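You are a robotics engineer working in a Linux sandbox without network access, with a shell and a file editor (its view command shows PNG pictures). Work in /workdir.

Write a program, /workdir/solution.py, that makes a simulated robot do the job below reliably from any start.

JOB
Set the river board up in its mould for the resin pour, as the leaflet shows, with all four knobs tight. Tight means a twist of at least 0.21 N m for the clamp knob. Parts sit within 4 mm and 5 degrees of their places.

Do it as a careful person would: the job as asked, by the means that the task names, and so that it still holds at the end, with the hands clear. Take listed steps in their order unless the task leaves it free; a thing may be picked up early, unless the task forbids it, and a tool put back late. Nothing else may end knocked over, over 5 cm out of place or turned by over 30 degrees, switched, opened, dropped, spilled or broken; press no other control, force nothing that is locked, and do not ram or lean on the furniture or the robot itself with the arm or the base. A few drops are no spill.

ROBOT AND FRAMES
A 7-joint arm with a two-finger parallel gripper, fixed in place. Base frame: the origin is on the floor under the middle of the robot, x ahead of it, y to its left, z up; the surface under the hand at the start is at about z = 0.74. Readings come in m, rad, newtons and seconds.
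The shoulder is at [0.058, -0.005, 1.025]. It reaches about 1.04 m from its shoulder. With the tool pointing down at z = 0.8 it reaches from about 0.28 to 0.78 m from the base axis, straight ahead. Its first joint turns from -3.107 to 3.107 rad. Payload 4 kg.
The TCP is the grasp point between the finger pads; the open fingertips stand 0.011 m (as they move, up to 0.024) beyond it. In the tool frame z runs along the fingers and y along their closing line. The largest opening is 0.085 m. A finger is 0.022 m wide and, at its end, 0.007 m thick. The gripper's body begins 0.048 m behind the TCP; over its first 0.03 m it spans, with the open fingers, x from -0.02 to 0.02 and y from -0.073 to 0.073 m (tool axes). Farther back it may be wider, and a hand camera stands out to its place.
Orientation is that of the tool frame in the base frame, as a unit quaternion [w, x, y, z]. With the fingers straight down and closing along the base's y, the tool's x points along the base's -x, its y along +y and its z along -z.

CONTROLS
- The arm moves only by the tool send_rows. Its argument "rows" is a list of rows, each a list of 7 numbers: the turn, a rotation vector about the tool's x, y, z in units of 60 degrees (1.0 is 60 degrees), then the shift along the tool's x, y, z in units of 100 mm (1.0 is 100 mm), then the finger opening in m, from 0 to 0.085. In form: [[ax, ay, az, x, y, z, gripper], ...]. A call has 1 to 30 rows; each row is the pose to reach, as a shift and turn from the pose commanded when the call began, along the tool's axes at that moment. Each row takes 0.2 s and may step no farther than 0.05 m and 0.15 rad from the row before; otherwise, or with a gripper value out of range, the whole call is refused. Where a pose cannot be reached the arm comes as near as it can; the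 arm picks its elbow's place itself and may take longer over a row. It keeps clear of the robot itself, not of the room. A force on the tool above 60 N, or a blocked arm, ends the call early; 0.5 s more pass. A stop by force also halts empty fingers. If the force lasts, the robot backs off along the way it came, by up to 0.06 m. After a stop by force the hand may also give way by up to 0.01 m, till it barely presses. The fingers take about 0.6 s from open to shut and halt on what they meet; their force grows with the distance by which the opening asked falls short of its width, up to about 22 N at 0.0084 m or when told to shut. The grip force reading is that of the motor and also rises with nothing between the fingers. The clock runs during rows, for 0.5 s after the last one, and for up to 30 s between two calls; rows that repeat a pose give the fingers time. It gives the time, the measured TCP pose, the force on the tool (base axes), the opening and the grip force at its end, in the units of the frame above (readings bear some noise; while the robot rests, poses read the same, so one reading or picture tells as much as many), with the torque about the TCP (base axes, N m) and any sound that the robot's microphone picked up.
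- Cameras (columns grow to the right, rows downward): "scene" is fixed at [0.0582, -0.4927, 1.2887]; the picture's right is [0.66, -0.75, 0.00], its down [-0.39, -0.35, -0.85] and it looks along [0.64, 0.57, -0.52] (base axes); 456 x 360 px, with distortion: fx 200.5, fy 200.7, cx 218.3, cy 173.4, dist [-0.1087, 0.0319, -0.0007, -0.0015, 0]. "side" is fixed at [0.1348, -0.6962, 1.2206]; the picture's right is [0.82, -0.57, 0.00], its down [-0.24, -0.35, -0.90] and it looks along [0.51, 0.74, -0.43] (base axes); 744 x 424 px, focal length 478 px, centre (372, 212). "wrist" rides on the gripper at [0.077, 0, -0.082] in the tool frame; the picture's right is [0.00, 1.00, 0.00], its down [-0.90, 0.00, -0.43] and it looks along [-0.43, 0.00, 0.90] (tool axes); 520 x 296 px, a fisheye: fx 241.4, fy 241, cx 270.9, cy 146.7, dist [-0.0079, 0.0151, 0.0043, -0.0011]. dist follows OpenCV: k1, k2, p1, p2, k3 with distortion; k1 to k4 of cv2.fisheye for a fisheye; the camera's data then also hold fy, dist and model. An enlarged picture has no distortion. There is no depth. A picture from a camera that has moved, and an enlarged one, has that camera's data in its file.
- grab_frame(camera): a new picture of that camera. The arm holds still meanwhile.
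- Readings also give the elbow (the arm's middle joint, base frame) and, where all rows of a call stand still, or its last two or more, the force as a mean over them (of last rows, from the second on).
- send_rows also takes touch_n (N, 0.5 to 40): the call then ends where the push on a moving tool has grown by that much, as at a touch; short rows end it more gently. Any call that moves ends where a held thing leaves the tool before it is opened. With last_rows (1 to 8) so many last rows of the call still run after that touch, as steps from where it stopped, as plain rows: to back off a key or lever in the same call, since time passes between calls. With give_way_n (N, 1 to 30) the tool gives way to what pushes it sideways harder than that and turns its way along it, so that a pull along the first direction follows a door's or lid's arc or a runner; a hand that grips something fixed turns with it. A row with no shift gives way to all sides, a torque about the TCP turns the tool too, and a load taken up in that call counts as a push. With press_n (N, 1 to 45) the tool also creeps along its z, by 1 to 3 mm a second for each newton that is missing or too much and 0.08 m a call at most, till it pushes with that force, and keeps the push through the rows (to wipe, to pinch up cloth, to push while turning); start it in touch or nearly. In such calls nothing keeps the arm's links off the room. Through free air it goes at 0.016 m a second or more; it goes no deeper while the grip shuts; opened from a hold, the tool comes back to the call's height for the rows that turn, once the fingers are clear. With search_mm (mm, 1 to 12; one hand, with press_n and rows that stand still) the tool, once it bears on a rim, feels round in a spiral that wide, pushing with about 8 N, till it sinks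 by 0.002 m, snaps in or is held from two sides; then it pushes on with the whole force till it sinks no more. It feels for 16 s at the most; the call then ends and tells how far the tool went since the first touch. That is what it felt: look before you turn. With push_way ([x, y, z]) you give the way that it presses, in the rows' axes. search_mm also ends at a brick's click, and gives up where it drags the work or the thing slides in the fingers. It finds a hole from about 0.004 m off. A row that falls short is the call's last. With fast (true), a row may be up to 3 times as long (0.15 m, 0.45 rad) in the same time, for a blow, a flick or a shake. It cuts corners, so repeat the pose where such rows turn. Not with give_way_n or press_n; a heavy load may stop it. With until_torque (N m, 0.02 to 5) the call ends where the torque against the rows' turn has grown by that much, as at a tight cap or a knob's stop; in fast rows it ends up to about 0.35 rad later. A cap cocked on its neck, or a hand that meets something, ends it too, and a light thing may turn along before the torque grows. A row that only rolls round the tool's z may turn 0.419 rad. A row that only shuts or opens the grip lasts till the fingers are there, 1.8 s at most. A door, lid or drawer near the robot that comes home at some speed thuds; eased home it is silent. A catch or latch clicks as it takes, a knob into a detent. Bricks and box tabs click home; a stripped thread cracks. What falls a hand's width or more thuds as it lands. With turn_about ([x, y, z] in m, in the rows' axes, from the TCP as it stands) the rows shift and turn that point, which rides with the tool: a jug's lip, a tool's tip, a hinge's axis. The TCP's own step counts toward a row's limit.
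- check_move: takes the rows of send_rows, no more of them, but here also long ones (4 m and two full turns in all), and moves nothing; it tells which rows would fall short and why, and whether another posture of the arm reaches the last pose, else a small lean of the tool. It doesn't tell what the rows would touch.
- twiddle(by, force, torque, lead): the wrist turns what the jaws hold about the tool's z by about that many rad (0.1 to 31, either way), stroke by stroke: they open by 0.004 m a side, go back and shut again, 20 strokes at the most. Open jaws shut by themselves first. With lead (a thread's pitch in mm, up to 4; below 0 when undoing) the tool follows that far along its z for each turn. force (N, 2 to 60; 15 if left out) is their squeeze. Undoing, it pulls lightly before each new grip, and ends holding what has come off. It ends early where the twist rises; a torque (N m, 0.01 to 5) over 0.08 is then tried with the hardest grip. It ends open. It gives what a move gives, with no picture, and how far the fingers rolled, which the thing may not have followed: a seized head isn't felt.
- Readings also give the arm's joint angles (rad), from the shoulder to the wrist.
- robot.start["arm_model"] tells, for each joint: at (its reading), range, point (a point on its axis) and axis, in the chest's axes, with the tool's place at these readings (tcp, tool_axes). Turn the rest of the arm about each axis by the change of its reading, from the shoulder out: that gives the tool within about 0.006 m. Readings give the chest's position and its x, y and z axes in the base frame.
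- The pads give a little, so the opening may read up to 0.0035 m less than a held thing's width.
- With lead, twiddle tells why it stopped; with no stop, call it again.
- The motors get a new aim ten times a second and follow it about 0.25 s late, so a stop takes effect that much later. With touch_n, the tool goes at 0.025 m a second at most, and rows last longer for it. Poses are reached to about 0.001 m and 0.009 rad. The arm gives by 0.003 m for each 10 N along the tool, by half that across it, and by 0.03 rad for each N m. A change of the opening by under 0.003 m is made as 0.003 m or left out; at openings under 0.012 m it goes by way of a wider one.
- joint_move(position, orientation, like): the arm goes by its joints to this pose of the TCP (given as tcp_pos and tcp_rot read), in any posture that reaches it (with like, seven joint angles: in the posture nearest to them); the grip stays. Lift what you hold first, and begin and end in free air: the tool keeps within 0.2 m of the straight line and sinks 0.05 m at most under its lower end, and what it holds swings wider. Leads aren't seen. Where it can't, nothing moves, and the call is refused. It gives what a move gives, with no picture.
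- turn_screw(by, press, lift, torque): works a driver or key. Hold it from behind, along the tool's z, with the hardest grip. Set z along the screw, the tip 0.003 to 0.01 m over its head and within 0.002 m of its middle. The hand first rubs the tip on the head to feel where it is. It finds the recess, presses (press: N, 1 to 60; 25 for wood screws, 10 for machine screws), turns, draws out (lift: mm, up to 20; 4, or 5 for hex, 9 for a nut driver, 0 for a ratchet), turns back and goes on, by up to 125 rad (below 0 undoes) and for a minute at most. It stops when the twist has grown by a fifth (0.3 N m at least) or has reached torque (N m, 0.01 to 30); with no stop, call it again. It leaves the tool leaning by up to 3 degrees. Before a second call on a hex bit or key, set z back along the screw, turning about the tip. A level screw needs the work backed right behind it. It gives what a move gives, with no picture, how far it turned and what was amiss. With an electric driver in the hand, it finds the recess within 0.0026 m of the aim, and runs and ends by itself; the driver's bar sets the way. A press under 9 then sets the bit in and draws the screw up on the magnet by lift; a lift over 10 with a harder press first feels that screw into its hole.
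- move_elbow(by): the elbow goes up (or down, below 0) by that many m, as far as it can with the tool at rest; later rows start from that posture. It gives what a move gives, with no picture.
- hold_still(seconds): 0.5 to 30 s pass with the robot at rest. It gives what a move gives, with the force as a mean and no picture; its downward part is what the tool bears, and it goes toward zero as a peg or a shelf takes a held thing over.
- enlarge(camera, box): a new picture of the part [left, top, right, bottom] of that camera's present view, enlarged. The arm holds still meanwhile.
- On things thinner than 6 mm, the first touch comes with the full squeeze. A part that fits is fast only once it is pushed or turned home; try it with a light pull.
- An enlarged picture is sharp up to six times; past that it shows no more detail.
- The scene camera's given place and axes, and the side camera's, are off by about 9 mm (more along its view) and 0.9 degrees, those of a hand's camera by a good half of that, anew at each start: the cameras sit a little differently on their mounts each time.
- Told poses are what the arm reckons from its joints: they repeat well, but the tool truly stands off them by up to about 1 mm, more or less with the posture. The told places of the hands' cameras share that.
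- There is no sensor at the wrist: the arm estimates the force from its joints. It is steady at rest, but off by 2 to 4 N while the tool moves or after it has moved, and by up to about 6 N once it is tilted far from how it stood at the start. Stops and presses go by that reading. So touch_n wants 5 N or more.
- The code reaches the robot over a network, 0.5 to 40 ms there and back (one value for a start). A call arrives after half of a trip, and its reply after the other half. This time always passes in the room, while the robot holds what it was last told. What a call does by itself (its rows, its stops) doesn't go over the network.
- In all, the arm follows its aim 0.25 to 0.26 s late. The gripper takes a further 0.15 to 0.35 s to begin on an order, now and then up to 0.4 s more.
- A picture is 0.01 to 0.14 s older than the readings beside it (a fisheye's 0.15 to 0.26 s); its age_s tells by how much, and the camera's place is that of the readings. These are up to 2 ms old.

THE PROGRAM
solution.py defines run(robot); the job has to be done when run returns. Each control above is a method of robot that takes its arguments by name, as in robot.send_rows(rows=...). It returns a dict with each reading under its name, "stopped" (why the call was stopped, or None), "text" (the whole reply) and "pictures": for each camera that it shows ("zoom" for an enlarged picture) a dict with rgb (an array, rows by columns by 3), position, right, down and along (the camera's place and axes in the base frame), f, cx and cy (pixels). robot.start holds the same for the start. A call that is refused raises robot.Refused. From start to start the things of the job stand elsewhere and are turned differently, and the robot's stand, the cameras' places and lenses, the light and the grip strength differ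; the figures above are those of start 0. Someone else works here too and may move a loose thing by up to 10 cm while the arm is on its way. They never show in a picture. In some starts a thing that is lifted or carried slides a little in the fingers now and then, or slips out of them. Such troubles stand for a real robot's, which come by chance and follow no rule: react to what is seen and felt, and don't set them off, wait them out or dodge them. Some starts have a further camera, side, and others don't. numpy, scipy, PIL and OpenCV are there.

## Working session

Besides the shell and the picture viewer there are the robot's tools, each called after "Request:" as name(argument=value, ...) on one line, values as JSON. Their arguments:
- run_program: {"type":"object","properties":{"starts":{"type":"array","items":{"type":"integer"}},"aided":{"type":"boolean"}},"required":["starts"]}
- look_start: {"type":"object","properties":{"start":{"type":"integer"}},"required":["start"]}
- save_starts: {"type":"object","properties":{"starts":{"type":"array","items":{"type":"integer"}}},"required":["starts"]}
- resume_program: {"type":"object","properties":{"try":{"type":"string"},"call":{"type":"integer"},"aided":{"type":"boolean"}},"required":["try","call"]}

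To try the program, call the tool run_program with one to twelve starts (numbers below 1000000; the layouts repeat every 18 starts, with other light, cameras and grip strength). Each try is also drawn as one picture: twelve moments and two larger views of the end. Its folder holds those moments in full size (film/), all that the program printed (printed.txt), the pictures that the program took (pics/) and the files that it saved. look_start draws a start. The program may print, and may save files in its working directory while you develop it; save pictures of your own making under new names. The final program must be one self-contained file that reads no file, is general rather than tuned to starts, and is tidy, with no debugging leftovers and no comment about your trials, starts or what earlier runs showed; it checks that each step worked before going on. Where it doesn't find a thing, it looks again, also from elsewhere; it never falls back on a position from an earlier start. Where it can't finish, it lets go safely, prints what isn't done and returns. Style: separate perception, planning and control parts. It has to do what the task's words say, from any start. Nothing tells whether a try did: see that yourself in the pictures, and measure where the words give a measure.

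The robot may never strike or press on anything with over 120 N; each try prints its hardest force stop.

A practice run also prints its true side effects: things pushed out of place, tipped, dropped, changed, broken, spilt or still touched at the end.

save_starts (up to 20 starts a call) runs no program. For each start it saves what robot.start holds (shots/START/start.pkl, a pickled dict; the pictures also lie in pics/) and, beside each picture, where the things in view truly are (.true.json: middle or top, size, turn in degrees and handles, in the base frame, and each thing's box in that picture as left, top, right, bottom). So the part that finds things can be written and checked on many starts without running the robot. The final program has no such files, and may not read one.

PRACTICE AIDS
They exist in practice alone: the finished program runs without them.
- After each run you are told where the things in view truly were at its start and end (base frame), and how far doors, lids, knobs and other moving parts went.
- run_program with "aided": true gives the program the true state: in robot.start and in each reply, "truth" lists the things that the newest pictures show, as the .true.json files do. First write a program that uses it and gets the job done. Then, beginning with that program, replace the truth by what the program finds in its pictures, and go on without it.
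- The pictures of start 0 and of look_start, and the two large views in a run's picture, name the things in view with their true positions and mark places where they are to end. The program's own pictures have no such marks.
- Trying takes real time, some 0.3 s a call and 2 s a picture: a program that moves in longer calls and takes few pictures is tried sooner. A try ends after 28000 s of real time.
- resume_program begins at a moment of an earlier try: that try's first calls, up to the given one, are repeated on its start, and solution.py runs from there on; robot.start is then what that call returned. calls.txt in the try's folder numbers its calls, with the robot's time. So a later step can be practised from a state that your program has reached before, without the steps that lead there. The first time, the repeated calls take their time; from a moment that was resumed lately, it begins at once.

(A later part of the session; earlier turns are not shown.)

```bash
cd /workdir; ls; wc -l src/*; ls runs | tail -30
```

```text
dev
pics
runs
shots
solution.py
src
start0
tmp
  260 src/1_geometry.py
  149 src/2_models.py
  172 src/3_vision.py
  441 src/4_sight.py
  335 src/5_planning.py
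  348 src/6_control.py
  164 src/7_job.py
 1869 total
011_start0
012_start0
012_start14
013_start0
014_start0
015_start0
016_start12
016_start15
016_start17
016_start3
016_start4
016_start7
016_start8
016_start9
017_start12
017_start17
017_start3
017_start7
018_start19
018_start20
018_start22
018_start23
018_start24
018_start26
018_start27
018_start28
018_start29
018_start31
018_start32
018_start34
```

```bash
cd /workdir; cat src/5_planning.py
```

```text
# ======================================================================================
# Planning
# ======================================================================================

DOWN = HALF_TURN["x"]            # the tool pointing down, with its camera ahead
STANDOFF = 0.05                  # how far the hand stays back from a grasp before and after it


class Kinematics:
    """The arm's postures with the elbow up, which leave the third joint at zero."""

    def __init__(self, start):
        model = start["arm_model"]
        chest = frame_of(start["chest axes"], start["chest position"])
        self.readings, self.limits = np.array(model["at"]), np.array(model["range"])
        self.axes = unit(np.array(model["axis"]) @ chest[:3, :3].T)
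        self.points = carry(chest, np.array(model["point"]))
        self.tool = chest @ frame_of(model["tool_axes"], model["tcp"])
        self.shoulder, elbow, wrist = self.points[1::2]
        self.wrist = carry(inverse(self.tool), wrist)
        self.reach = np.linalg.norm(elbow - self.shoulder) + np.linalg.norm(wrist - elbow) - 8 * MM

    def forward(self, joints):
        """The tool's pose, and each joint's axis and a point on it."""
        frame, axes, points = np.eye(4), np.empty((7, 3)), np.empty((7, 3))
        for i, turn in enumerate(joints - self.readings):
            axes[i], points[i] = frame[:3, :3] @ self.axes[i], carry(frame, self.points[i])
            step = spin(self.axes[i] * turn)
            step[:3, 3] = self.points[i] - step[:3, :3] @ self.points[i]
            frame = frame @ step
        return frame @ self.tool, axes, points

    def stretch(self, tool):
        """The vector from the shoulder to the wrist."""
        return carry(tool, self.wrist) - self.shoulder

    def within_reach(self, tool):
        """The pose, drawn in towards the robot as far as the arm needs."""
        out = self.stretch(tool)
        excess = np.hypot(*out[:2]) - np.sqrt(max(self.reach ** 2 - out[2] ** 2, 0.01))
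        return shift(-max(excess, 0) * unit(out * (1, 1, 0))) @ tool

    def solve(self, tool):
        """The joint angles that come nearest to a pose, and by how much they miss it."""
        out, free = self.stretch(tool), [0, 1, 3, 4, 5]
        bend = 2 * np.arccos(min(np.linalg.norm(out) / self.reach, 0.99))
        lean = np.arccos(unit(out)[2]) - 0.42 * bend
        joints = np.array([np.arctan2(out[1], out[0]), lean, 0, bend, 0, np.pi - lean - bend, 0])
        for _ in range(15):
            frame, axes, points = self.forward(joints)
            miss = np.r_[tool[:3, 3] - frame[:3, 3], 0.3 * (tool[:3, 2] - frame[:3, 2])]
            if np.linalg.norm(miss) < 0.3 * MM:
                break
            rates = np.c_[np.cross(axes, frame[:3, 3] - points), 0.3 * np.cross(axes, frame[:3, 2])][free]
            step = np.linalg.solve(rates @ rates.T + 1e-5 * np.eye(5), rates @ miss)
            joints[free] += step * min(1, 0.5 / np.abs(step).max())
        joints[6] = rotation_vector(inverse(frame) @ tool) @ (axes[6] @ frame[:3, :3])
        return joints, np.linalg.norm(miss)

    def posture(self, tool):
        """The joint angles for a pose, or None where they would come near a limit."""
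        if np.linalg.norm(self.stretch(tool)) > self.reach:
            return None
        joints, miss = self.solve(tool)
        room = np.minimum(joints - self.limits[:, 0], self.limits[:, 1] - joints)
        return joints if miss < MM and room.min() > 0.06 and room[6] > 0.3 and joints[5] > 0.25 else None


class Obstacles:
    """Bodies to keep clear of, on the table's top."""

    def __init__(self, bodies, table):
        self.clouds = [body.cloud() for body in bodies]
        self.lows, self.highs = (np.array([end(cloud, 0) for cloud in self.clouds]) for end in (np.min, np.max))
        self.table = table

    def clearance(self, bodies, frame, enough):
        """How far bodies that ride on a frame stay from the obstacles, up to enough."""
        gap = enough
        for body in bodies:
            body = body.moved(frame)
            corners = body.corners()
            gap = min(gap, corners[:, 2].min() - self.table)
            low, high = corners.min(0) - max(gap, 0), corners.max(0) + max(gap, 0)
            for i in np.flatnonzero(((self.lows < high) & (self.highs > low)).all(1)):
                near = self.clouds[i][((self.clouds[i] > low) & (self.clouds[i] < high)).all(1)]
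                gap = body.distance(near, max(gap, 0)).min(initial=gap)
        return gap

    def top_near(self, body, margin):
        """The height of the highest obstacle that a body would pass if it went straight up or down."""
        outline = cv2.minAreaRect(body.corners()[:, :2].astype(np.float32))
        frame = inverse(spin(outline[2] * DEG * Z, (*outline[0], 0)))
        points = carry(frame, np.vstack(self.clouds))
        return points[(np.abs(points[:, :2]) < np.divide(outline[1], 2) + margin).all(1), 2].max(initial=self.table)


@dataclass(eq=False)
class Grasp:
    """The tool's pose in a held thing's frame, the thing's width there and how deep it sits."""
    tool: np.ndarray
    width: float
    bite: float
    cost: float


@functools.cache
def grasps(kind):
    """All the ways to hold a thing of a kind."""
    found = []
    closings = [turn[:3, 1] for turn in ROUND] if kind.is_round else [Y, -Y, Z, -Z]
    for closing, hold, angle in itertools.product(closings, kind.holds, range(0, 360, 15)):
        way = spin(angle * DEG * closing)[:3, :3] @ (Z if kind.is_round else X)
        frame = frame_of([np.cross(closing, way), closing, way], hold * MM * X)
        points = carry(inverse(frame), kind.shape.cloud)
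        for depth in np.array([5, 0, -5]) * MM:
            between = points[(np.abs(points[:, 0]) < 11 * MM) & (points[:, 2] < depth)]
            bite = depth - between[np.abs(between[:, 0]) < 3 * MM, 2].min(initial=depth)
            if 6.5 * MM < bite < 45 * MM:
                low, high = between[:, 1].min(), between[:, 1].max()
                tool = frame @ shift((0, (low + high) / 2, depth - fingertip(high - low)))
                off_middle = abs(hold) / (10 if kind is KEY and abs(closing[1]) > 0.5 else 50)
                found.append(Grasp(tool, high - low, bite, off_middle + max(0, 18 - bite / MM) * 0.1))
    return found


@dataclass(eq=False)
class Pickup:
    """A grasp with the tool's pose (in the thing's frame) and the opening at which the fingers close."""
    grasp: Grasp
    tool: np.ndarray
    opening: float
    cost: float


@dataclass(eq=False)
class Transfer:
    """A pickup, the pose to bring the thing to, and the opening at which to leave it there."""
    pickup: Pickup
    goal: np.ndarray
    opening: float
    cost: float


def lean_of(tool):
    return np.arccos(np.clip(-tool[2, 2], -1, 1))


def upward(thing):
    """Which of its own axes a thing has up, by the first name that its symmetry allows."""
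    if thing.kind.is_round and abs(thing.pose[2, 2]) < 0.7:
        return X
    axes = (Z, X, -X, Y, -Y, -Z)
    up = max(axes, key=lambda axis: thing.pose[2, :3] @ axis)
    return next(axis for axis in axes if any(turn[:3, :3] @ up @ axis > 0.9 for turn in thing.kind.same))


def next_rests(up):
    """The directions that a quarter turn in the hand should bring up, on the way to z up."""
    return (Z,) if up[2] > 0.9 or abs(up[0]) > 0.9 else (X, -X)


class Planner:
    """Chooses grasps, places, viewpoints and routes among the things of the scene."""

    def __init__(self, start, scene):
        self.arm, self.scene = Kinematics(start), scene
        self.column = Body(COLUMN, shift(self.arm.shoulder))

    def obstacles(self, without=None, extra=()):
        bodies = [thing for thing in self.scene.things() if thing is not without]
        return Obstacles([*bodies, *extra, self.column], self.scene.sight.table)

    def route(self, start, roll, end, bodies, obstacles):
        """Poses that lead from start to end (the last joint now at roll), as low as is safe; or None."""
        first, last = self.arm.solve(start)[0], self.arm.solve(end)[0]
        first[6] += 2 * np.pi * np.round((roll - first[6]) / (2 * np.pi))
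        count = int(max(apart(start, end)[0] / 0.02, np.abs(last - first).max() / 0.06)) + 4
        shares = np.linspace(0, 1, count + 1)[1:-1]
        frames = [self.arm.forward(first + share * (last - first))[0] for share in shares]
        for frame, share in zip(frames, shares):
            frame[2, 3] = start[2, 3] + share * (end[2, 3] - start[2, 3])
        gaps = [max(obstacles.clearance(bodies, frame, 0.02), 0) - 2 * MM for frame in (start, end)]
        needs = [min(0.02, *(gap + 0.1 * apart(frame, other)[0] for gap, other in zip(gaps, (start, end))))
                 for frame in frames]
        for rise, pull in ((0, 0), (2, 0), (4, 0), (7, 0), (10, 0), (5, 8), (10, 8), (15, 0), (15, 10), (25, 15)):
            path = [self.arm.within_reach(shift(bulge * (rise * Z - pull * unit(frame[:3, 3] * (1, 1, 0)))) @ frame)
                    for frame, bulge in zip(frames, 0.01 * np.sqrt(np.sin(np.pi * shares)))]
            if all(obstacles.clearance(bodies, frame, need) >= need for frame, need in zip(path, needs)):
                return path + [end]
        return None

    def viewpoints(self, target, distance, heading, sides, bodies, obstacles):
        """Poses, shifted sideways by each of sides, from which the camera sees a target; or None."""
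        out = unit((target - self.arm.shoulder) * (1, 1, 0))
        options = itertools.product((12, 0, 24, 36, -12), (0, 45, -45, 90, -90, 135, -135), (0, 0.05, 0.1))
        for lean, yaw, extra in sorted(options, key=lambda o: abs(o[0] - 10) + abs(o[1] - heading) / 3 + 400 * o[2]):
            turn = spin(lean * DEG * np.cross(out, Z)) @ spin((np.arctan2(out[1], out[0]) + yaw * DEG) * Z) @ DOWN
            eye = target - (distance + extra) * (turn @ spin(-12 * DEG * Y))[:3, 2]
            tools = [shift(eye) @ turn @ shift(side * Y - TOLD_MOUNT[:3, 3]) for side in sides]
            hidden = any(thing.blocks(eye, target[None])[0] for thing in self.scene.fixtures if thing.kind is LEAFLET)
            if not hidden and all(self.arm.posture(tool) is not None and obstacles.clearance(bodies, tool, 0.02) >= 0.02
                                  for tool in tools):
                return tools
        return None

    def strain(self, tool, rise):
        """How awkward a pose is from which the hand must also rise and back off; None if it can't be had."""
        ends = (shift(rise * Z) @ tool, tool @ shift(-STANDOFF * Z))
        if max(np.linalg.norm(self.arm.stretch(end)) for end in ends) > self.arm.reach:
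            return None
        joints = self.arm.posture(tool)
        return None if joints is None else 0.6 * (joints[6] / 2.7) ** 4 + 0.1 * joints[4] ** 2

    @staticmethod
    def room(tool, width, gaps, obstacles):
        """The opening that keeps the hand clearest on its way to or from a grasp, and the cost of a tight fit."""
        best, opening = 0.7 * MM, None
        for gap in gaps:
            trial = min(width + 2 * gap * MM, MAX_OPENING)
            clear = 5 * MM
            for back in (fingertip(trial) - fingertip(width), 0.015, 0.03, STANDOFF):
                if clear > best:
                    clear = obstacles.clearance(hand(trial), tool @ shift(-back * Z), clear)
            if clear > best + 0.2 * MM:
                best, opening = clear, trial
        return opening, 0.12 * (5 - best / MM) ** 2

    def pickups(self, thing, ups, lean, obstacles):
        """Ways to take a thing that let it be set down with one of ups up and the tool leaning by no
        more than lean. The plainest come first. Out of reach, the hand may come at it askew."""
        options = []
        for grasp in grasps(thing.kind):
            leans = [np.arccos(np.clip(-grasp.tool[:3, 2] @ up, -1, 1)) for up in ups
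                     if abs(grasp.tool[:3, 1] @ up) < 0.1]
            if min(leans, default=np.pi) > lean + DEG or abs(thing.pose[2, :3] @ grasp.tool[:3, 1]) > 0.65:
                continue
            middle = shift((fingertip(grasp.width) - grasp.bite / 2) * Z)
            for roll in (0,) if thing.kind.is_round else (0, 10, -10, 20, -20, 30, -30):
                tool = grasp.tool @ middle @ spin(roll * DEG * X) @ inverse(middle)
                slant = lean_of(thing.pose @ tool)
                if slant < 66 * DEG:
                    options.append((grasp.cost + 3 * min(leans) + slant + slant ** 2 + abs(roll) / 5, grasp, tool))
        for cost, grasp, tool in sorted(options, key=lambda option: option[0]):
            strain = self.strain(thing.pose @ tool, 0.025)
            if strain is not None:
                opening, tight = self.room(thing.pose @ tool, grasp.width, (11, 7, 4.5, 2.5), obstacles)
                if opening:
                    yield Pickup(grasp, tool, opening, cost + strain + tight), cost

    def putdown(self, tool, width, lean, rise, obstacles):
        """The opening at which to let go with the tool at that pose (None if it can't be), and the cost."""
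        strain = self.strain(tool, rise) if lean_of(tool) < lean + DEG else None
        if strain is None:
            return None, 0
        opening, tight = self.room(tool, width, (5, 3, 2), obstacles)
        return opening, strain + tight

    def transfer(self, thing, goals, lean, rise):
        """The best way to bring a thing to one of the goals in one grasp, or None."""
        here, there = self.obstacles(), self.obstacles(thing, [Body(thing.shape, goals[0])])
        known = {}
        ups = [goal[2, :3] for goal in goals]
        best = None
        for pickup, least in itertools.islice(self.pickups(thing, np.unique(np.round(ups, 3), axis=0), lean, here), 40):
            if best and least > best.cost - 0.3:
                break
            for goal in goals:
                tool = goal @ pickup.grasp.tool
                key = tuple(np.round(tool + 1e-6, 3).flat)
                if key not in known:
                    known[key] = self.putdown(tool, pickup.grasp.width, lean, rise, there)
                opening, cost = known[key]
                if opening and (best is None or pickup.cost + cost < best.cost):
                    best = Transfer(pickup, goal, opening, pickup.cost + cost)
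        return best

    def free_spots(self, thing, up):
        """Poses with that direction up on flat, free places that the arm reaches well, the best first."""
        frame = resting(thing.kind, up, 0)
        xs, ys = np.meshgrid(np.arange(0.2, 0.8, 0.02), np.arange(-0.7, 0.7, 0.02))
        spots = np.c_[xs.ravel(), ys.ravel(), np.full(xs.size, self.scene.sight.table + 4 * MM)]
        rim = np.array([cv2.pointPolygonTest(self.scene.sight.top, spot[:2].tolist(), True) for spot in spots])
        edge = np.min([rim - 0.03] + [np.abs(tray.shape.solids[0].outline_distance(carry(inverse(tray.pose), spots)))
                                      for tray in self.scene.fixtures if tray.kind in TRAYS], axis=0)
        others = np.vstack([other.cloud()[::9, :2] for other in self.scene.things()
                            if other is not thing and other.kind not in TRAYS])
        free = spatial.cKDTree(others).query(spots[:, :2])[0]
        size = np.linalg.norm(carry(frame, thing.shape.corners)[:, :2], axis=1).max()
        radius = np.linalg.norm((spots - self.arm.shoulder)[:, :2], axis=1)
        merit = (np.minimum(free - size, 0.09) + 3 * np.minimum(edge - size, 0.015) + np.minimum(rim, 0.12) / 2
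                 - 1.5 * (radius - 0.5) ** 2 - 0.05 * np.linalg.norm(spots - thing.position, axis=1))
        merit[(rim < 0.05) | (free < 0.02) | (edge < 0.01)] = -np.inf
        for _ in range(12):
            spot = spots[np.argmax(merit)]
            if merit.max() > -np.inf:
                merit[np.linalg.norm(spots - spot, axis=1) < 0.05] = -np.inf
                for yaw in range(0, 360, 30):
                    place = shift(spot * (1, 1, 0)) @ spin(yaw * DEG * Z) @ frame
                    levels = self.scene.sight.levels_under(Body(thing.shape, place), self.scene.things(thing))
                    if len(levels) == 1 and levels[0] < self.scene.sight.table + 0.01:
                        yield shift(levels[0] * Z) @ place

    def spare_place(self, thing, tool, width):
        """A free place for a thing that is held with the tool at that pose in its frame, and the opening."""
        up = max((X, -X, Y, -Y, Z, -Z), key=lambda axis: thing.pose[2, :3] @ axis)
        for place in self.free_spots(thing, up):
            there = self.obstacles(extra=[Body(thing.shape, place)])
            opening, cost = self.putdown(place @ tool, width, 61 * DEG, 0.04, there)
            if opening and cost < 1.5:
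                return place, opening
        return None

    def staging(self, thing, ups):
        """A way to set a thing down at a free place with one of ups up, from where it can be taken further."""
        for up in ups:
            pickups = [pickup for pickup, _ in itertools.islice(self.pickups(thing, [up], 61 * DEG, self.obstacles()), 8)]
            options = []
            for place in self.free_spots(thing, up) if pickups else ():
                staged = Thing(thing.shape, place, thing.kind)
                there = self.obstacles(thing, [staged])
                for pickup in sorted(pickups, key=lambda pickup: pickup.cost):
                    opening, cost = self.putdown(place @ pickup.grasp.tool, pickup.grasp.width, 61 * DEG, 0.04, there)
                    if opening:
                        onward = next(self.pickups(staged, next_rests(up), 61 * DEG * (up[2] < 0.9), there), None)
                        if onward:
                            options.append(Transfer(pickup, place, opening, pickup.cost + cost + onward[0].cost))
                        break
                if len(options) > 5:
                    break
            if options:
                return min(options, key=lambda option: option.cost)
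        return None
```

```bash
cd /workdir; cat src/6_control.py
```

```text
# ======================================================================================
# Control
# ======================================================================================

FAR_BOX, NEAR_BOX, FINGER_BOX = [140, 0, 400, 190], [110, 0, 430, 230], [130, 60, 410, 296]
SURVEY = ((-35, 0.47, 10), (-42, 0.66, 18), (-12, 0.66, 18), (18, 0.66, 18), (48, 0.66, 18), (45, 0.47, 10),
          (5, 0.47, 10))             # the camera's bearing, its distance from the robot and the tool's lean
SURVEY_HEIGHT = 0.45
HOVER = 0.083                        # how high above the base plate a part is looked at before it goes in
KNOB_GRIP = 0.0185                   # the TCP's height over the middle of a knob that is being turned
TIGHT_TWIST, FIRM_TWIST = 0.21, 0.3  # N m: what counts as tight, and what the knobs are turned to


class Setback(Exception):
    """A step didn't go as planned."""


def line(start, end, step=0.045):
    """The poses of a straight move, in rows of that length."""
    distance, angle = apart(start, end)
    count = int(max(distance / step, angle / 0.12) - 1e-6) + 1
    return [blend(start, end, (i + 1) / count) for i in range(count)]


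class Arm:
    """The robot's controls in terms of poses. aim is the pose that was last commanded."""

    def __init__(self, robot):
        self.robot, self.opening = robot, MAX_OPENING
        self.read(robot.start)
        self.aim = self.tool

    def read(self, reply):
        self.tool = pose(Rotation.from_quat(np.roll(reply["tcp_rot"], -1)).as_matrix(), reply["tcp_pos"])
        self.joints, self.width = np.array(reply["joint angles"]), reply["width"]
        self.force = np.array(reply["contact_force"])
        return reply

    def send(self, rows, **options):
        """Goes through poses that are a row apart. False if the arm was stopped or fell short."""
        for first in range(0, len(rows), 20):
            start, batch = self.aim, rows[first:first + 20]
            steps = [inverse(start) @ frame for frame in batch]
            numbers = [[*rotation_vector(step) / (60 * DEG), *step[:3, 3] * 10, self.opening] for step in steps]
            reply = self.read(self.robot.send_rows(rows=np.array(numbers).tolist(), **options))
            self.aim = batch[-1]
            off, turned = apart(self.aim, self.tool)
            if reply["stopped"] or off > 4 * MM or turned > 0.03:
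                self.aim = self.tool
                if turned < 0.02:
                    way = unit(batch[-1][:3, 3] - start[:3, 3])
                    near = start[:3, 3] + way * ((self.tool[:3, 3] - start[:3, 3]) @ way)
                    if np.linalg.norm(near - self.tool[:3, 3]) < 3 * MM:
                        self.aim = pose(batch[-1][:3, :3], near)
                return False
        return True

    def follow(self, path):
        """Goes along closely spaced poses in rows as long as are allowed."""
        rows = [self.aim]
        for frame, after in zip(path, path[1:] + [None]):
            if after is None or len(line(rows[-1], after)) > 1:
                rows += line(rows[-1], frame)
        return self.send(rows[1:])

    def go(self, end, step=0.045, **options):
        return self.send(line(self.aim, end, step), **options)

    def go_exactly(self, end):
        """Goes to a pose and takes out what it can of the error that the readings show."""
        if self.send(line(self.aim, end, 0.02) + [end]):
            off = np.abs(end[:3, 3] - self.tool[:3, 3]).max()
            if off > 0.8 * MM or np.abs(rotation_vector(inverse(self.tool) @ end)).max() > 0.007:
                self.aim = blend(end, self.tool, 0.6)
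                self.send([end] * 2)

    def jump(self, end, posture):
        """Goes to a pose by the joints, which also puts the arm in that posture."""
        orientation = np.roll(Rotation.from_matrix(end[:3, :3]).as_quat(), 1)
        self.read(self.robot.joint_move(position=end[:3, 3].tolist(), orientation=orientation.tolist(),
                                        like=posture.tolist()))
        self.aim = end if apart(end, self.tool)[0] < 2 * MM else self.tool

    def raise_elbow(self):
        """The elbow drifts sideways from move to move; this brings it back up."""
        if abs(self.joints[2]) > 0.6:
            self.read(self.robot.move_elbow(by=0.2))

    def feel_in(self, force, reach):
        """Presses straight down and feels round for the way in."""
        self.send([self.aim] * 2, press_n=force, search_mm=reach, push_way=(-Z @ self.aim[:3, :3]).tolist())
        self.aim = self.tool

    def grip(self, opening):
        self.opening = opening
        self.send([self.aim])

    def twiddle(self, angle, torque, lead=0):
        """Turns what is between the fingers clockwise, and leaves them open. True if it met that torque."""
        reply = self.read(self.robot.twiddle(by=angle, force=22, torque=torque, **({"lead": lead} if lead else {})))
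        self.aim, self.opening = self.tool, self.width
        return "torque asked" in (reply["stopped"] or "")

    def picture(self, box):
        self.read(self.robot.hold_still(seconds=0.6))
        return self.robot.enlarge(camera="wrist", box=box)["pictures"]["zoom"]


class Worker:
    """Looks at things, takes them and sets them down. held is the thing in the hand, in the tool's frame."""

    def __init__(self, robot):
        self.arm, self.scene = Arm(robot), Scene()
        self.planner, self.sight = Planner(robot.start, self.scene), self.scene.sight
        self.gains, self.held = None, None

    # Moving about

    def bodies(self):
        return hand(max(self.arm.width, self.arm.opening)) + ([self.held] if self.held else [])

    def check_hold(self):
        if self.held and self.arm.width < 4 * MM:
            raise Setback(f"the {self.held.kind.name} slipped out of the fingers")

    def travel(self, end):
        obstacles = self.planner.obstacles()
        if not self.held:
            self.arm.raise_elbow()
        for rise in (0, 0.05, 0.1):
            if rise:
                self.arm.go(self.planner.arm.within_reach(shift(rise * Z) @ self.arm.aim), touch_n=15)
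            path = self.planner.route(self.arm.aim, self.arm.joints[6], end, self.bodies(), obstacles)
            arrived = path and self.arm.follow(path)
            self.check_hold()
            if arrived:
                return
        raise Setback("the arm couldn't get there")

    # Looking

    def view(self, box=NEAR_BOX):
        return View(self.arm.picture(box), self.arm.width, self.gains)

    def look_at(self, target, distance, sides=(0,), heading=0):
        """Views of a place from above, shifted sideways by each of sides."""
        tools = self.planner.viewpoints(target, distance, heading, sides, self.bodies(), self.planner.obstacles())
        if tools is None:
            raise Setback("there is no way to look at that place")
        views = []
        for tool in tools:
            self.travel(tool)
            views.append(self.view(FAR_BOX))
        return views

    def survey(self, turn=0):
        """Views of the whole table, taken from a ring of places that is turned by that many degrees."""
        pictures = []
        for bearing, distance, lean in SURVEY:
            ahead = spin((bearing + turn) * DEG * Z, self.planner.arm.shoulder * (1, 1, 0))
            tool = (ahead @ shift((distance, 0, TABLE_HEIGHT + SURVEY_HEIGHT)) @ DOWN @ spin(lean * DEG * Y)
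                    @ shift(-TOLD_MOUNT[:3, 3]))
            if self.gains is None and not pictures:
                self.arm.jump(tool, self.planner.arm.solve(tool)[0])
            else:
                self.travel(tool)
            pictures.append(self.arm.picture(FAR_BOX))
        self.gains = white_balance(pictures)
        return [View(picture, self.arm.width, self.gains) for picture in pictures]

    def explore(self):
        """Finds the base, calibrates the camera on it, and finds everything else."""
        scene = self.scene
        for turn in (0, 10, -10):
            views = self.survey(turn)
            scene.base, self.sight.mount = None, TOLD_MOUNT
            scene.search_fixtures(views)
            if scene.base:
                base_view, = self.look_at(scene.base.position, 0.33)
                ahead = unit(self.arm.aim[:3, 0] * (1, 1, 0))
                self.travel(shift(scene.base.position + 0.07 * ahead + 0.12 * Z) @ align(X, ahead) @ DOWN)
                scene.base = self.sight.calibrate(scene.base, base_view, self.view(FINGER_BOX))
                if scene.base.quality > DOUBTFUL:
                    break
        else:
            raise Setback("the mould's base wasn't found")
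        if scene.base.pose[:2, 1].sum() < 0:
            scene.base.pose = scene.base.pose @ HALF_TURN["z"]
        scene.search_fixtures(views)
        return views

    def inspect(self, thing, heading=0):
        """Measures a loose part from close by, and its neighbours with it."""
        views = self.look_at(thing.position, 0.2 + 0.75 * thing.shape.radius, (-0.04, 0.04), heading)
        self.scene.review(views, thing)
        return views

    def look_at_mould(self, heading=0):
        return self.look_at(self.scene.base.position + 0.03 * Z, 0.29, (-0.04, 0.04), heading)

    # Handling

    def pick(self, thing, pickup, views):
        arm, back = self.arm, shift(-STANDOFF * Z)
        arm.grip(pickup.opening)
        self.travel(thing.pose @ pickup.tool @ back)
        view, others = self.view(), self.scene.things(thing)
        doubt = (1.5 * MM, 1.5 * MM, 0.7 * MM, 0.005, 0.005, 0.01)
        close = self.sight.refine(thing.kind, thing.pose, [view], others, doubt)
        if close.quality < PLAUSIBLE or apart(close.pose, thing.pose)[0] > 4 * MM:
            raise Setback(f"the {thing.kind.name} isn't where it was")
        thing.pose = self.sight.refine(thing.kind, close.pose, views + [view], others, doubt).pose
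        tool = thing.pose @ pickup.tool
        arm.go(tool @ shift(-(pickup.grasp.bite + 0.008) * Z), 0.02)
        if not arm.go(tool, 0.004, touch_n=8) and apart(arm.tool, tool)[0] > 3 * MM:
            raise Setback(f"the fingers met something on their way to the {thing.kind.name}")
        arm.grip(0)
        if abs(arm.width + 1.5 * MM - pickup.grasp.width) > 5 * MM:
            raise Setback(f"the fingers didn't close on the {thing.kind.name}")
        self.scene.loose.remove(thing)
        miss = inverse(arm.tool) @ tool          # the pads take out all of it but for what lies in their plane
        miss = spin(rotation_vector(miss) * Y, miss[:3, 3] * (1, 0, 1))
        self.held = Thing(thing.shape, miss @ inverse(pickup.grasp.tool), thing.kind)
        bottom = thing.corners()[:, 2].min()
        rise = max(self.planner.obstacles().top_near(thing, 4 * MM), self.sight.table + 0.035, bottom) + 0.025 - bottom
        arm.go(self.planner.arm.within_reach(shift(rise * Z) @ arm.aim), 0.012)
        self.check_hold()

    def measure_held(self, view):
        held = self.sight.in_hand(self.held, view)
        self.check_hold()
        if held.quality > PLAUSIBLE:
            self.held = held

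    def tool_for(self, goal):
        """The tool's pose that brings the held thing to a goal, or to its like that needs the least turn."""
        kind, now = self.held.kind, self.arm.aim @ self.held.pose
        if kind.is_round and abs(goal[2, 2]) > 0.9:
            goal = pose(align(now[:3, 2], np.sign(now[2, 2]) * Z)[:3, :3] @ now[:3, :3], goal[:3, 3])
        return goal @ inverse(self.held.pose)

    def lower(self, tool, entry):
        """Feels its way down to a pose, slowly where the part enters and where it lands.
        Returns how far above that pose it was stopped."""
        heights = [entry + 4 * MM, entry - 4 * MM, 3 * MM, -6 * MM] if entry > 8 * MM else [entry + 4 * MM, -6 * MM]
        marks = [shift(height * Z) @ tool for height in heights]
        self.arm.go_exactly(marks[0])
        self.check_hold()
        rows = [row for start, end, step in zip(marks, marks[1:], (2 * MM, 5 * MM, 2 * MM))
                for row in line(start, end, step)]
        self.arm.send(rows, touch_n=10)
        self.check_hold()
        return self.arm.tool[2, 3] - tool[2, 3]

    def release(self, opening):
        """Lets go and backs off. Returns the thing as it was left."""
        thing, self.held = self.held.moved(self.arm.tool), None
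        self.arm.grip(opening)
        self.arm.go(self.arm.aim @ shift(-STANDOFF * Z), 0.015)
        return thing

    def set_down(self, goal, opening):
        """Leaves the held thing at a free place."""
        self.travel(shift(0.03 * Z) @ goal @ inverse(self.held.pose))
        self.measure_held(self.view())
        self.lower(self.tool_for(goal), 4 * MM)
        thing = self.release(opening)
        self.scene.loose.append(thing)
        return thing

    def put_aside(self):
        """Sets the held thing down at a free place, the way up that it is."""
        thing = self.held.moved(self.arm.aim)
        spare = self.planner.spare_place(thing, inverse(self.held.pose), self.arm.width)
        if spare is None:
            raise Setback(f"there is no free place for the {thing.kind.name}")
        self.set_down(*spare)

    def let_go(self):
        """Lowers the held thing onto whatever is under it and leaves it there."""
        bottom = self.held.moved(self.arm.aim).corners()[:, 2].min()
        self.arm.go(shift((self.sight.table - bottom - 5 * MM) * Z) @ self.arm.aim, 5 * MM, touch_n=8)
        self.scene.loose.append(self.release(min(self.arm.width + 0.01, MAX_OPENING)))

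    def insert(self, slot, transfer):
        """Brings the held part into its slot, up to where its stroke begins."""
        scene, seat = self.scene, 2.5 * MM
        like = inverse(scene.entry(slot)) @ transfer.goal
        for _ in range(6):
            goal = scene.entry(slot) @ like
            tool, hover = goal @ inverse(self.held.pose), shift(hover_height(slot) * Z)
            side = np.copysign(1, tool[:3, 1] @ (scene.base.position - goal[:3, 3])) * tool[:3, 1]
            self.travel(self.planner.arm.within_reach(shift(0.03 * side) @ hover @ tool))
            view = self.view()
            self.measure_held(view)
            scene.measure_guides(slot, [view], [self.held.moved(view.tool)])
            tool = self.tool_for(scene.entry(slot) @ like)
            self.arm.go(hover @ tool)
            if self.lower(tool, slot.entry) > seat:
                self.arm.feel_in(10, 3)
                self.check_hold()
            if self.arm.tool[2, 3] - tool[2, 3] < max(seat, min(slot.entry / 3, 0.01)):
                return
            self.arm.go(shift((hover @ tool - self.arm.aim)[2, 3] * Z) @ self.arm.aim, 0.012)
        raise Setback(f"the {slot.kind.name} didn't go in")

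    def push_home(self, slot, slab):
        """Pushes a slab against its wall with the shut fingers in its middle notch."""
        side = np.sign(slot.stroke[1])
        floor = (PALE_NOTCH_FLOORS if slab.kind is PALE_SLAB else DARK_NOTCH_FLOORS)[1]
        notch = levelled(slab.pose) @ shift((0, side * (SLAB_BACK - floor - 15) * MM, 3 * MM + fingertip(0)))
        tool = min((notch @ spin(yaw * DEG * Z) @ DOWN for yaw in (90, -90)),
                   key=lambda tool: abs(self.planner.arm.solve(tool)[0][6]))
        self.arm.grip(0)
        self.travel(shift(0.04 * Z) @ tool)
        self.arm.go_exactly(shift(0.012 * Z) @ tool)
        if self.arm.go(tool, 2 * MM, touch_n=8):
            way = side * self.scene.base.pose[:3, 1]
            gap = (self.scene.goal(slot)[:3, 3] - slab.position) @ way
            self.arm.go(shift((gap + 5 * MM) * way) @ tool, 2 * MM, touch_n=8)
            self.arm.go(shift(-3 * MM * way) @ self.arm.aim)
        self.arm.go(shift(0.05 * Z) @ self.arm.aim)

    def screw_down(self, slot, knob):
        """Runs a knob that sits on its stud down the thread and tightens it. True if it then
        holds against the twist that counts as tight."""
        arm, place = self.arm, self.scene.goal(slot)[:3, 3]
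        options = [shift(place + KNOB_GRIP * Z) @ spin(yaw * DEG * Z) @ DOWN for yaw in range(0, 360, 30)]
        seated = min(options, key=lambda tool: abs(self.planner.arm.solve(tool)[0][6]))
        start = shift(np.clip(knob.position[2] - place[2], 0, THREAD_LENGTH * MM) * Z) @ seated
        arm.grip(knob.shape.size[0] + 0.012)
        self.travel(shift(0.03 * Z) @ start)
        arm.go_exactly(start)
        for _ in range(6):
            turns = ((arm.tool[2, 3] - seated[2, 3]) / MM + 3) / THREAD_PITCH
            if turns < 0.2 or arm.twiddle(min(turns * 2 * np.pi, 31), FIRM_TWIST, THREAD_PITCH):
                break
        arm.twiddle(1.2, 1.3 * FIRM_TWIST)
        tight = arm.twiddle(1, 1.1 * TIGHT_TWIST)
        arm.go(shift(STANDOFF * Z) @ arm.aim, 0.015)
        return tight


def hover_height(slot):
    """How far above where it is set down a part passes over the studs."""
    return HOVER - Body(slot.kind.shape, slot.pose).corners()[:, 2].min()
```

```bash
cd /workdir; cat src/7_job.py; cat dev/hook.py; cat dev/fake.py; cat dev/lx.sh
```

```text
# ======================================================================================
# Job
# ======================================================================================

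TRIES_PER_SLOT = 10


class Job:
    """Fills the mould's slots in the leaflet's order."""

    def __init__(self, robot):
        self.worker = Worker(robot)
        self.scene, self.planner, self.arm = self.worker.scene, self.worker.planner, self.worker.arm
        self.setbacks = (Setback, robot.Refused)
        self.surveys, self.is_tight = 0, False

    def begin(self):
        self.scene.search_parts(self.worker.explore())

    def look_around(self):
        """Surveys the table anew, each time from other places."""
        self.surveys += 1
        if self.surveys % 3 == 0:
            self.scene.rejected.clear()
        views = self.worker.survey((-1) ** self.surveys * 4 * (self.surveys % 5))
        self.scene.review(views)
        self.scene.search_parts(views)

    def choose(self, kind):
        """A loose part of that kind, as measured from close by, and the views that show it."""
        for _ in range(6):
            parts = [thing for thing in self.scene.loose if thing.kind is kind]
            if not parts:
                self.look_around()
                continue
            part = max(parts, key=lambda thing: thing.quality + 0.3 * upward(thing)[2] - 0.2 * thing.setbacks)
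            with self.blaming(part):
                views = self.worker.inspect(part, (0, 60, -60)[part.setbacks])
            if part in self.scene.loose:
                return part, views
            self.scene.reject(part)
        raise Setback(f"no {kind.name} was found")

    @contextlib.contextmanager
    def blaming(self, part):
        """Counts a setback against a find; after three of them it is given up."""
        try:
            yield
        except Setback:
            part.setbacks += 1
            if part.setbacks == 3:
                self.scene.reject(part)
            raise

    def bring(self, slot):
        """Brings a part into the slot, after setting it down the right way up as often as that needs.
        Returns the part as it was left."""
        worker, scene, kind = self.worker, self.scene, slot.kind
        part, views = self.choose(kind)
        for _ in range(6):
            if scene.shortfall(slot, part) is not None:
                scene.loose.remove(part)
                return part
            goals = [scene.entry(slot) @ turn for turn in kind.same]
            with self.blaming(part):
                transfer = upward(part)[2] > 0 and self.planner.transfer(part, goals, 30 * DEG, hover_height(slot))
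                plan = transfer or self.planner.staging(part, next_rests(upward(part)) + (upward(part),))
                if plan is None:
                    raise Setback(f"there is no way to take the {kind.name}")
                worker.pick(part, plan.pickup, views)
            if transfer:
                worker.insert(slot, transfer)
                return worker.release(transfer.opening)
            part = worker.set_down(plan.goal, plan.opening)
            views = worker.inspect(part)
            if part not in scene.loose:
                part, views = self.choose(kind)
        raise Setback(f"the {kind.name} couldn't be turned the right way up")

    def fill(self, slot):
        """Brings a part to its slot, pushes or screws it home if it needs that, and checks it."""
        worker, scene = self.worker, self.scene
        part = self.bring(slot)
        is_there, is_fast = True, slot.kind is not KNOB
        for heading in (0, 60, -60):
            if is_there and slot.kind is KNOB:
                is_fast = worker.screw_down(slot, part)
            elif is_there and slot.kind in SLABS:
                worker.push_home(slot, part)
            views = worker.look_at_mould(heading)
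            scene.measure_guides(slot, views, [part])
            part = scene.find_at(slot, views)
            shortfall = scene.shortfall(slot, part)
            is_there = shortfall is not None
            if is_there and is_fast and shortfall < 2.5 * MM:
                return scene.claim(slot, part)
            if not is_there and part.quality > GOOD:
                break
        scene.search_near(part.position, slot.kind, views)
        raise Setback(f"the {slot.kind.name} doesn't sit fast in its place")

    def retighten(self):
        """Goes round the knobs once more, as tightening one may ease another."""
        for slot in STEPS["knobs"]:
            if not any(self.worker.screw_down(slot, self.scene.placed[slot]) for _ in range(3)):
                raise Setback("a knob doesn't stay tight")
        self.is_tight = True

    def recover(self):
        """Empties the hand and gets it clear; looks for a part that has slipped out of it."""
        worker, arm = self.worker, self.arm
        if worker.held and arm.width > 4 * MM:
            worker.put_aside()
        elif worker.held:
            lost, worker.held = worker.held.moved(arm.tool), None
            arm.go(self.planner.arm.within_reach(shift(STANDOFF * Z) @ arm.aim), 0.015)
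            arm.grip(MAX_OPENING)
            place = lost.position * (1, 1, 0) + self.scene.base.position * Z
            self.scene.search_near(place, lost.kind, worker.look_at(place, 0.33, (-0.05, 0.05)))
        elif self.planner.obstacles().clearance(worker.bodies(), arm.aim, 0.02) < 0.02:
            arm.grip(min(arm.width + 0.01, MAX_OPENING))
            arm.go(arm.aim @ shift(-STANDOFF * Z), 0.015)

    def complete(self, slot):
        """Works on a slot until it is filled, or gives up."""
        for attempt in range(TRIES_PER_SLOT):
            try:
                if attempt:
                    self.recover()
                self.fill(slot)
                return True
            except self.setbacks as setback:
                print(f"Setback: {setback}.")
        return False

    def undone(self):
        """What is left to do, in words."""
        counts = {name: sum(slot not in self.scene.placed for slot in slots) for name, slots in STEPS.items()}
        return ([f"placing {count} of the {name}" for name, count in counts.items() if count]
                + ["tightening all four knobs"] * (not self.is_tight))

    def finish(self):
        """Lets go of what is still held and lifts the hand clear."""
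        worker = self.worker
        if worker.held and self.arm.width > 4 * MM:
            worker.let_go()
        worker.held = None
        self.arm.go(self.planner.arm.within_reach(shift(0.08 * Z) @ self.arm.aim), touch_n=15)

    def do(self):
        try:
            self.begin()
            if all(self.complete(slot) for slot in itertools.chain(*STEPS.values())):
                self.retighten()
        except self.setbacks as setback:
            print(f"Setback: {setback}.")
        self.finish()
        print("Not done: " + "; ".join(self.undone()) if self.undone() else "The board is set up and its knobs are tight.")


def run(robot):
    Job(robot).do()
import pickle as _pk, time as _tm, traceback as _tb, builtins as _bi
import warnings; warnings.simplefilter('ignore'); np.set_printoptions(precision=3, suppress=True, linewidth=250)
_real_run = run
_D = dict(pics=[], clock=0, n=0, depth=0, truth=None)
def _v(T):
    return '(%.1f %.1f %.1f | %s)' % (*(T[:3, 3] * 1000), ' '.join('%.1f' % a for a in Rotation.from_matrix(T[:3, :3]).as_euler('ZYX', degrees=True)))
def _s(a):
    if type(a) is Body: return 'body'
    if isinstance(a, Thing): return f'{a.kind.name}{_v(a.pose)}q{a.quality:.2f}'
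    if isinstance(a, np.ndarray): return _v(a) if a.shape == (4, 4) else str(a)
    if isinstance(a, Slot): return f'slot {a.kind.name}{(a.pose[:2,3]*1000).round()}'
    if isinstance(a, Kind): return a.name
    if isinstance(a, View): return f'v{getattr(a,"n","?")}'
    if isinstance(a, Pickup): return f'pickup[{_v(a.tool)} w{a.grasp.width*1000:.1f} b{a.grasp.bite*1000:.0f} o{a.opening*1000:.1f} c{a.cost:.2f}]'
    if isinstance(a, Transfer): return f'transfer[{_s(a.pickup)} goal{_v(a.goal)} o{a.opening*1000:.1f} c{a.cost:.2f}]'
    if isinstance(a, (list, tuple)): return '[' + ' '.join(_s(x) for x in a[:8]) + ']'
    if isinstance(a, float): return '%.4f' % a
    return str(a)[:200]
def _log(*a):
    print(f'{_D["n"]:4d} {_D["clock"]:6.1f}', ' ' * _D['depth'], *a, file=_D['f'], flush=True)
def _wrap(cls, name, enter=False):
    f = getattr(cls, name)
    def g(self, *a, **k):
        t = _tm.process_time()
        if enter: _log('>', name, _s(a), k or '')
        _D['depth'] += 1
        try: r = f(self, *a, **k)
        except Setback as e:
            _D['depth'] -= 1; _log('!', name, e); raise
        _D['depth'] -= 1
        if (not enter or name in ('lower',)) and not (name == 'check_slot' and _D['n'] < 30 and r.quality < 0.3): _log('<', name, '' if enter or name in ('in_hand', 'calibrate') else _s(a[0]), '->', _s(r), '%.1fs' % (_tm.process_time() - t) if _tm.process_time() - t > 1 else '')
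        return r
    setattr(cls, name, g)
class _Spy:
    def __init__(s, robot): s._r = robot; s.start = robot.start; s.Refused = robot.Refused
    def __getattr__(s, name):
        def f(**k):
            _D['n'] += 1
            r = getattr(s._r, name)(**k)
            _D['clock'] = r.get('clock', _D['clock']); _D['truth'] = r.get('truth', _D['truth'])
            if name not in ('hold_still', 'enlarge', 'check_move'):
                T = pose(Rotation.from_quat(np.roll(r['tcp_rot'], -1)).as_matrix(), r['tcp_pos'])
                _log('.', name, len(k.get('rows', [])), {a: b for a, b in k.items() if a not in ('rows', 'position', 'orientation', 'like', 'push_way')} or '', _v(T), 'w%.1f' % (r['width'] * 1000), 'F', np.round(r['contact_force'], 1), 'q', np.round(r['joint angles'], 1)[[2, 3, 5, 6]], (r['stopped'] or '').replace('the force on the tool changed by as much as was asked; the commanded pose now lies on the row\'s line, as far along as the tool got', 'TOUCH'), r['text'].replace('\n', ' | ') if name == 'twiddle' or 'search_mm' in k or 'sound' in r['text'].lower() or 'heard' in r['text'].lower() else '')
            if name == 'enlarge' and k['camera'] == 'wrist': _D['pic'] = _D['n']; r['pictures']['zoom']['n'] = _D['n']; _snap(r)
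            return r
        return f
def _snap(r):
    w = _D['job'].worker; sc = w.scene; p = dict(r['pictures']['zoom'])
    p['rgb'] = cv2.imencode('.png', p['rgb'][..., ::-1])[1]
    st = lambda t, tag: (tag, t.kind.name, t.pose.copy(), t.quality, float(t.shape.size[1]))
    _pk.dump(dict(start=_D.pop('start', None), n=_D['n'], pic=p, width=w.arm.width, gains=w.gains, mount=w.sight.mount, table=w.sight.table, top=w.sight.top, truth=r.get('truth'),
                  things=[st(t, 'loose' if t in sc.loose else 'placed' if t in sc.placed.values() else 'fix') for t in sc.things()] + ([st(w.held, 'held')] if w.held else [])), _D['p']); _D['p'].flush()
_vi = View.__init__
def _vinit(self, picture, *a): _vi(self, picture, *a); self.n = picture.get('n')
View.__init__ = _vinit
for _c, _ns in ((Worker, 'explore survey inspect look_at_mould pick insert set_down put_aside let_go lower push_home screw_down release'), (Job, 'fill recover retighten')):
    for _n in _ns.split(): _wrap(_c, _n, True)
for _c, _ns in ((Sight, 'calibrate in_hand search'), (Scene, 'find_at'), (Planner, 'transfer staging')):
    for _n in _ns.split(): _wrap(_c, _n)
_mh = Worker.measure_held
def _measure_held(self, view):
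    before = self.held.pose; _mh(self, view); d = self.held.pose @ inverse(before)
    _log('moved', *((self.held.position - before[:3, 3]) * 1000).round(1), *np.degrees(rotation_vector(d)).round(1), '%.2f' % self.held.quality)
Worker.measure_held = _measure_held
_rv = Scene.review
def _review(self, views, wanted=None):
    before = list(self.loose); t = _tm.process_time(); _rv(self, views, wanted)
    _log('review', _s(views), _s(wanted), 'gone', _s([b for b in before if b not in self.loose]), '%.1fs' % (_tm.process_time() - t))
Scene.review = _review
def run(robot):
    _D['f'] = open('log.txt', 'w'); _D['p'] = open('log.pkl', 'wb'); t0 = _tm.time()
    _D['start'] = {k: robot.start[k] for k in ('arm_model', 'chest axes', 'chest position')}
    _ji = Job.__init__
    def ji(self, r): _D['job'] = self; _ji(self, r)
    Job.__init__ = ji
    try: _real_run(_Spy(robot))
    except Exception: _log(_tb.format_exc()); print(_tb.format_exc()[-700:])
    print('placed', len(_D['job'].scene.placed), 'clock %.0f real %.0f cpu %.0f' % (_D['clock'], _tm.time() - t0, _tm.process_time()))
from util import *
class Fake:
    class Refused(Exception): pass
    def __init__(s,R,n):
        s.R=R; s.n=n; d=R[n]; s.T=d.view().tool; s.w=0.05; s.start=dict(R[min(R)].d['start']); s.K=Kinematics(s.start); s.start.update(s.reply())
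    def reply(s,stopped=None):
        return dict(tcp_pos=s.T[:3,3],tcp_rot=np.roll(Rotation.from_matrix(s.T[:3,:3]).as_quat(),1),width=s.w,contact_force=[0,0,0],stopped=stopped,**{'joint angles':s.K.solve(s.T)[0]})
    def send_rows(s,rows,**k):
        r=np.array(rows); assert 1<=len(r)<=30 and 0<=r[:,6].min() and r[:,6].max()<=0.085
        d=np.diff(np.vstack([np.zeros(7),r]),axis=0); assert np.linalg.norm(d[:,3:6],axis=1).max()<0.5
        s.T=s.T@spin(r[-1,:3]*60*DEG,r[-1,3:6]/10); s.w=max(r[-1,6],0.02); print('rows',len(r),k,v6(s.T),s.w); return s.reply()
    def hold_still(s,seconds): return s.reply()
    def twiddle(s,**k): print('twiddle',k); return s.reply('torque asked')
    def enlarge(s,**k):
        p=dict(s.R[s.n].d['pic']); p['rgb']=cv2.imdecode(p['rgb'],1)[...,::-1]; return dict(pictures=dict(zoom=p))
def job_at(run,n):
    R=recs(run); n=min(R,key=lambda x:abs(x-n)); F=Fake(R,n); J=Job(F); sc=R[n].scene(); J.scene.__dict__.update(sc.__dict__); J.worker.sight=sc.sight; J.worker.gains=R[n].d['gains']; return J,F
#!/bin/bash
# lx.sh RUN from to [pattern] [width] : log lines without plain moves
awk -v a=$2 -v b=$3 '$1>=a && $1<=b' runs/$1/log.txt | grep -E "${4:-.}" | sed -E 's/^ *([0-9]+) +[0-9.]+ +/\1 /; s/ +/ /g; s/send_rows/rows/; s/pickup\[/[/g' | cut -c1-${5:-200}
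```

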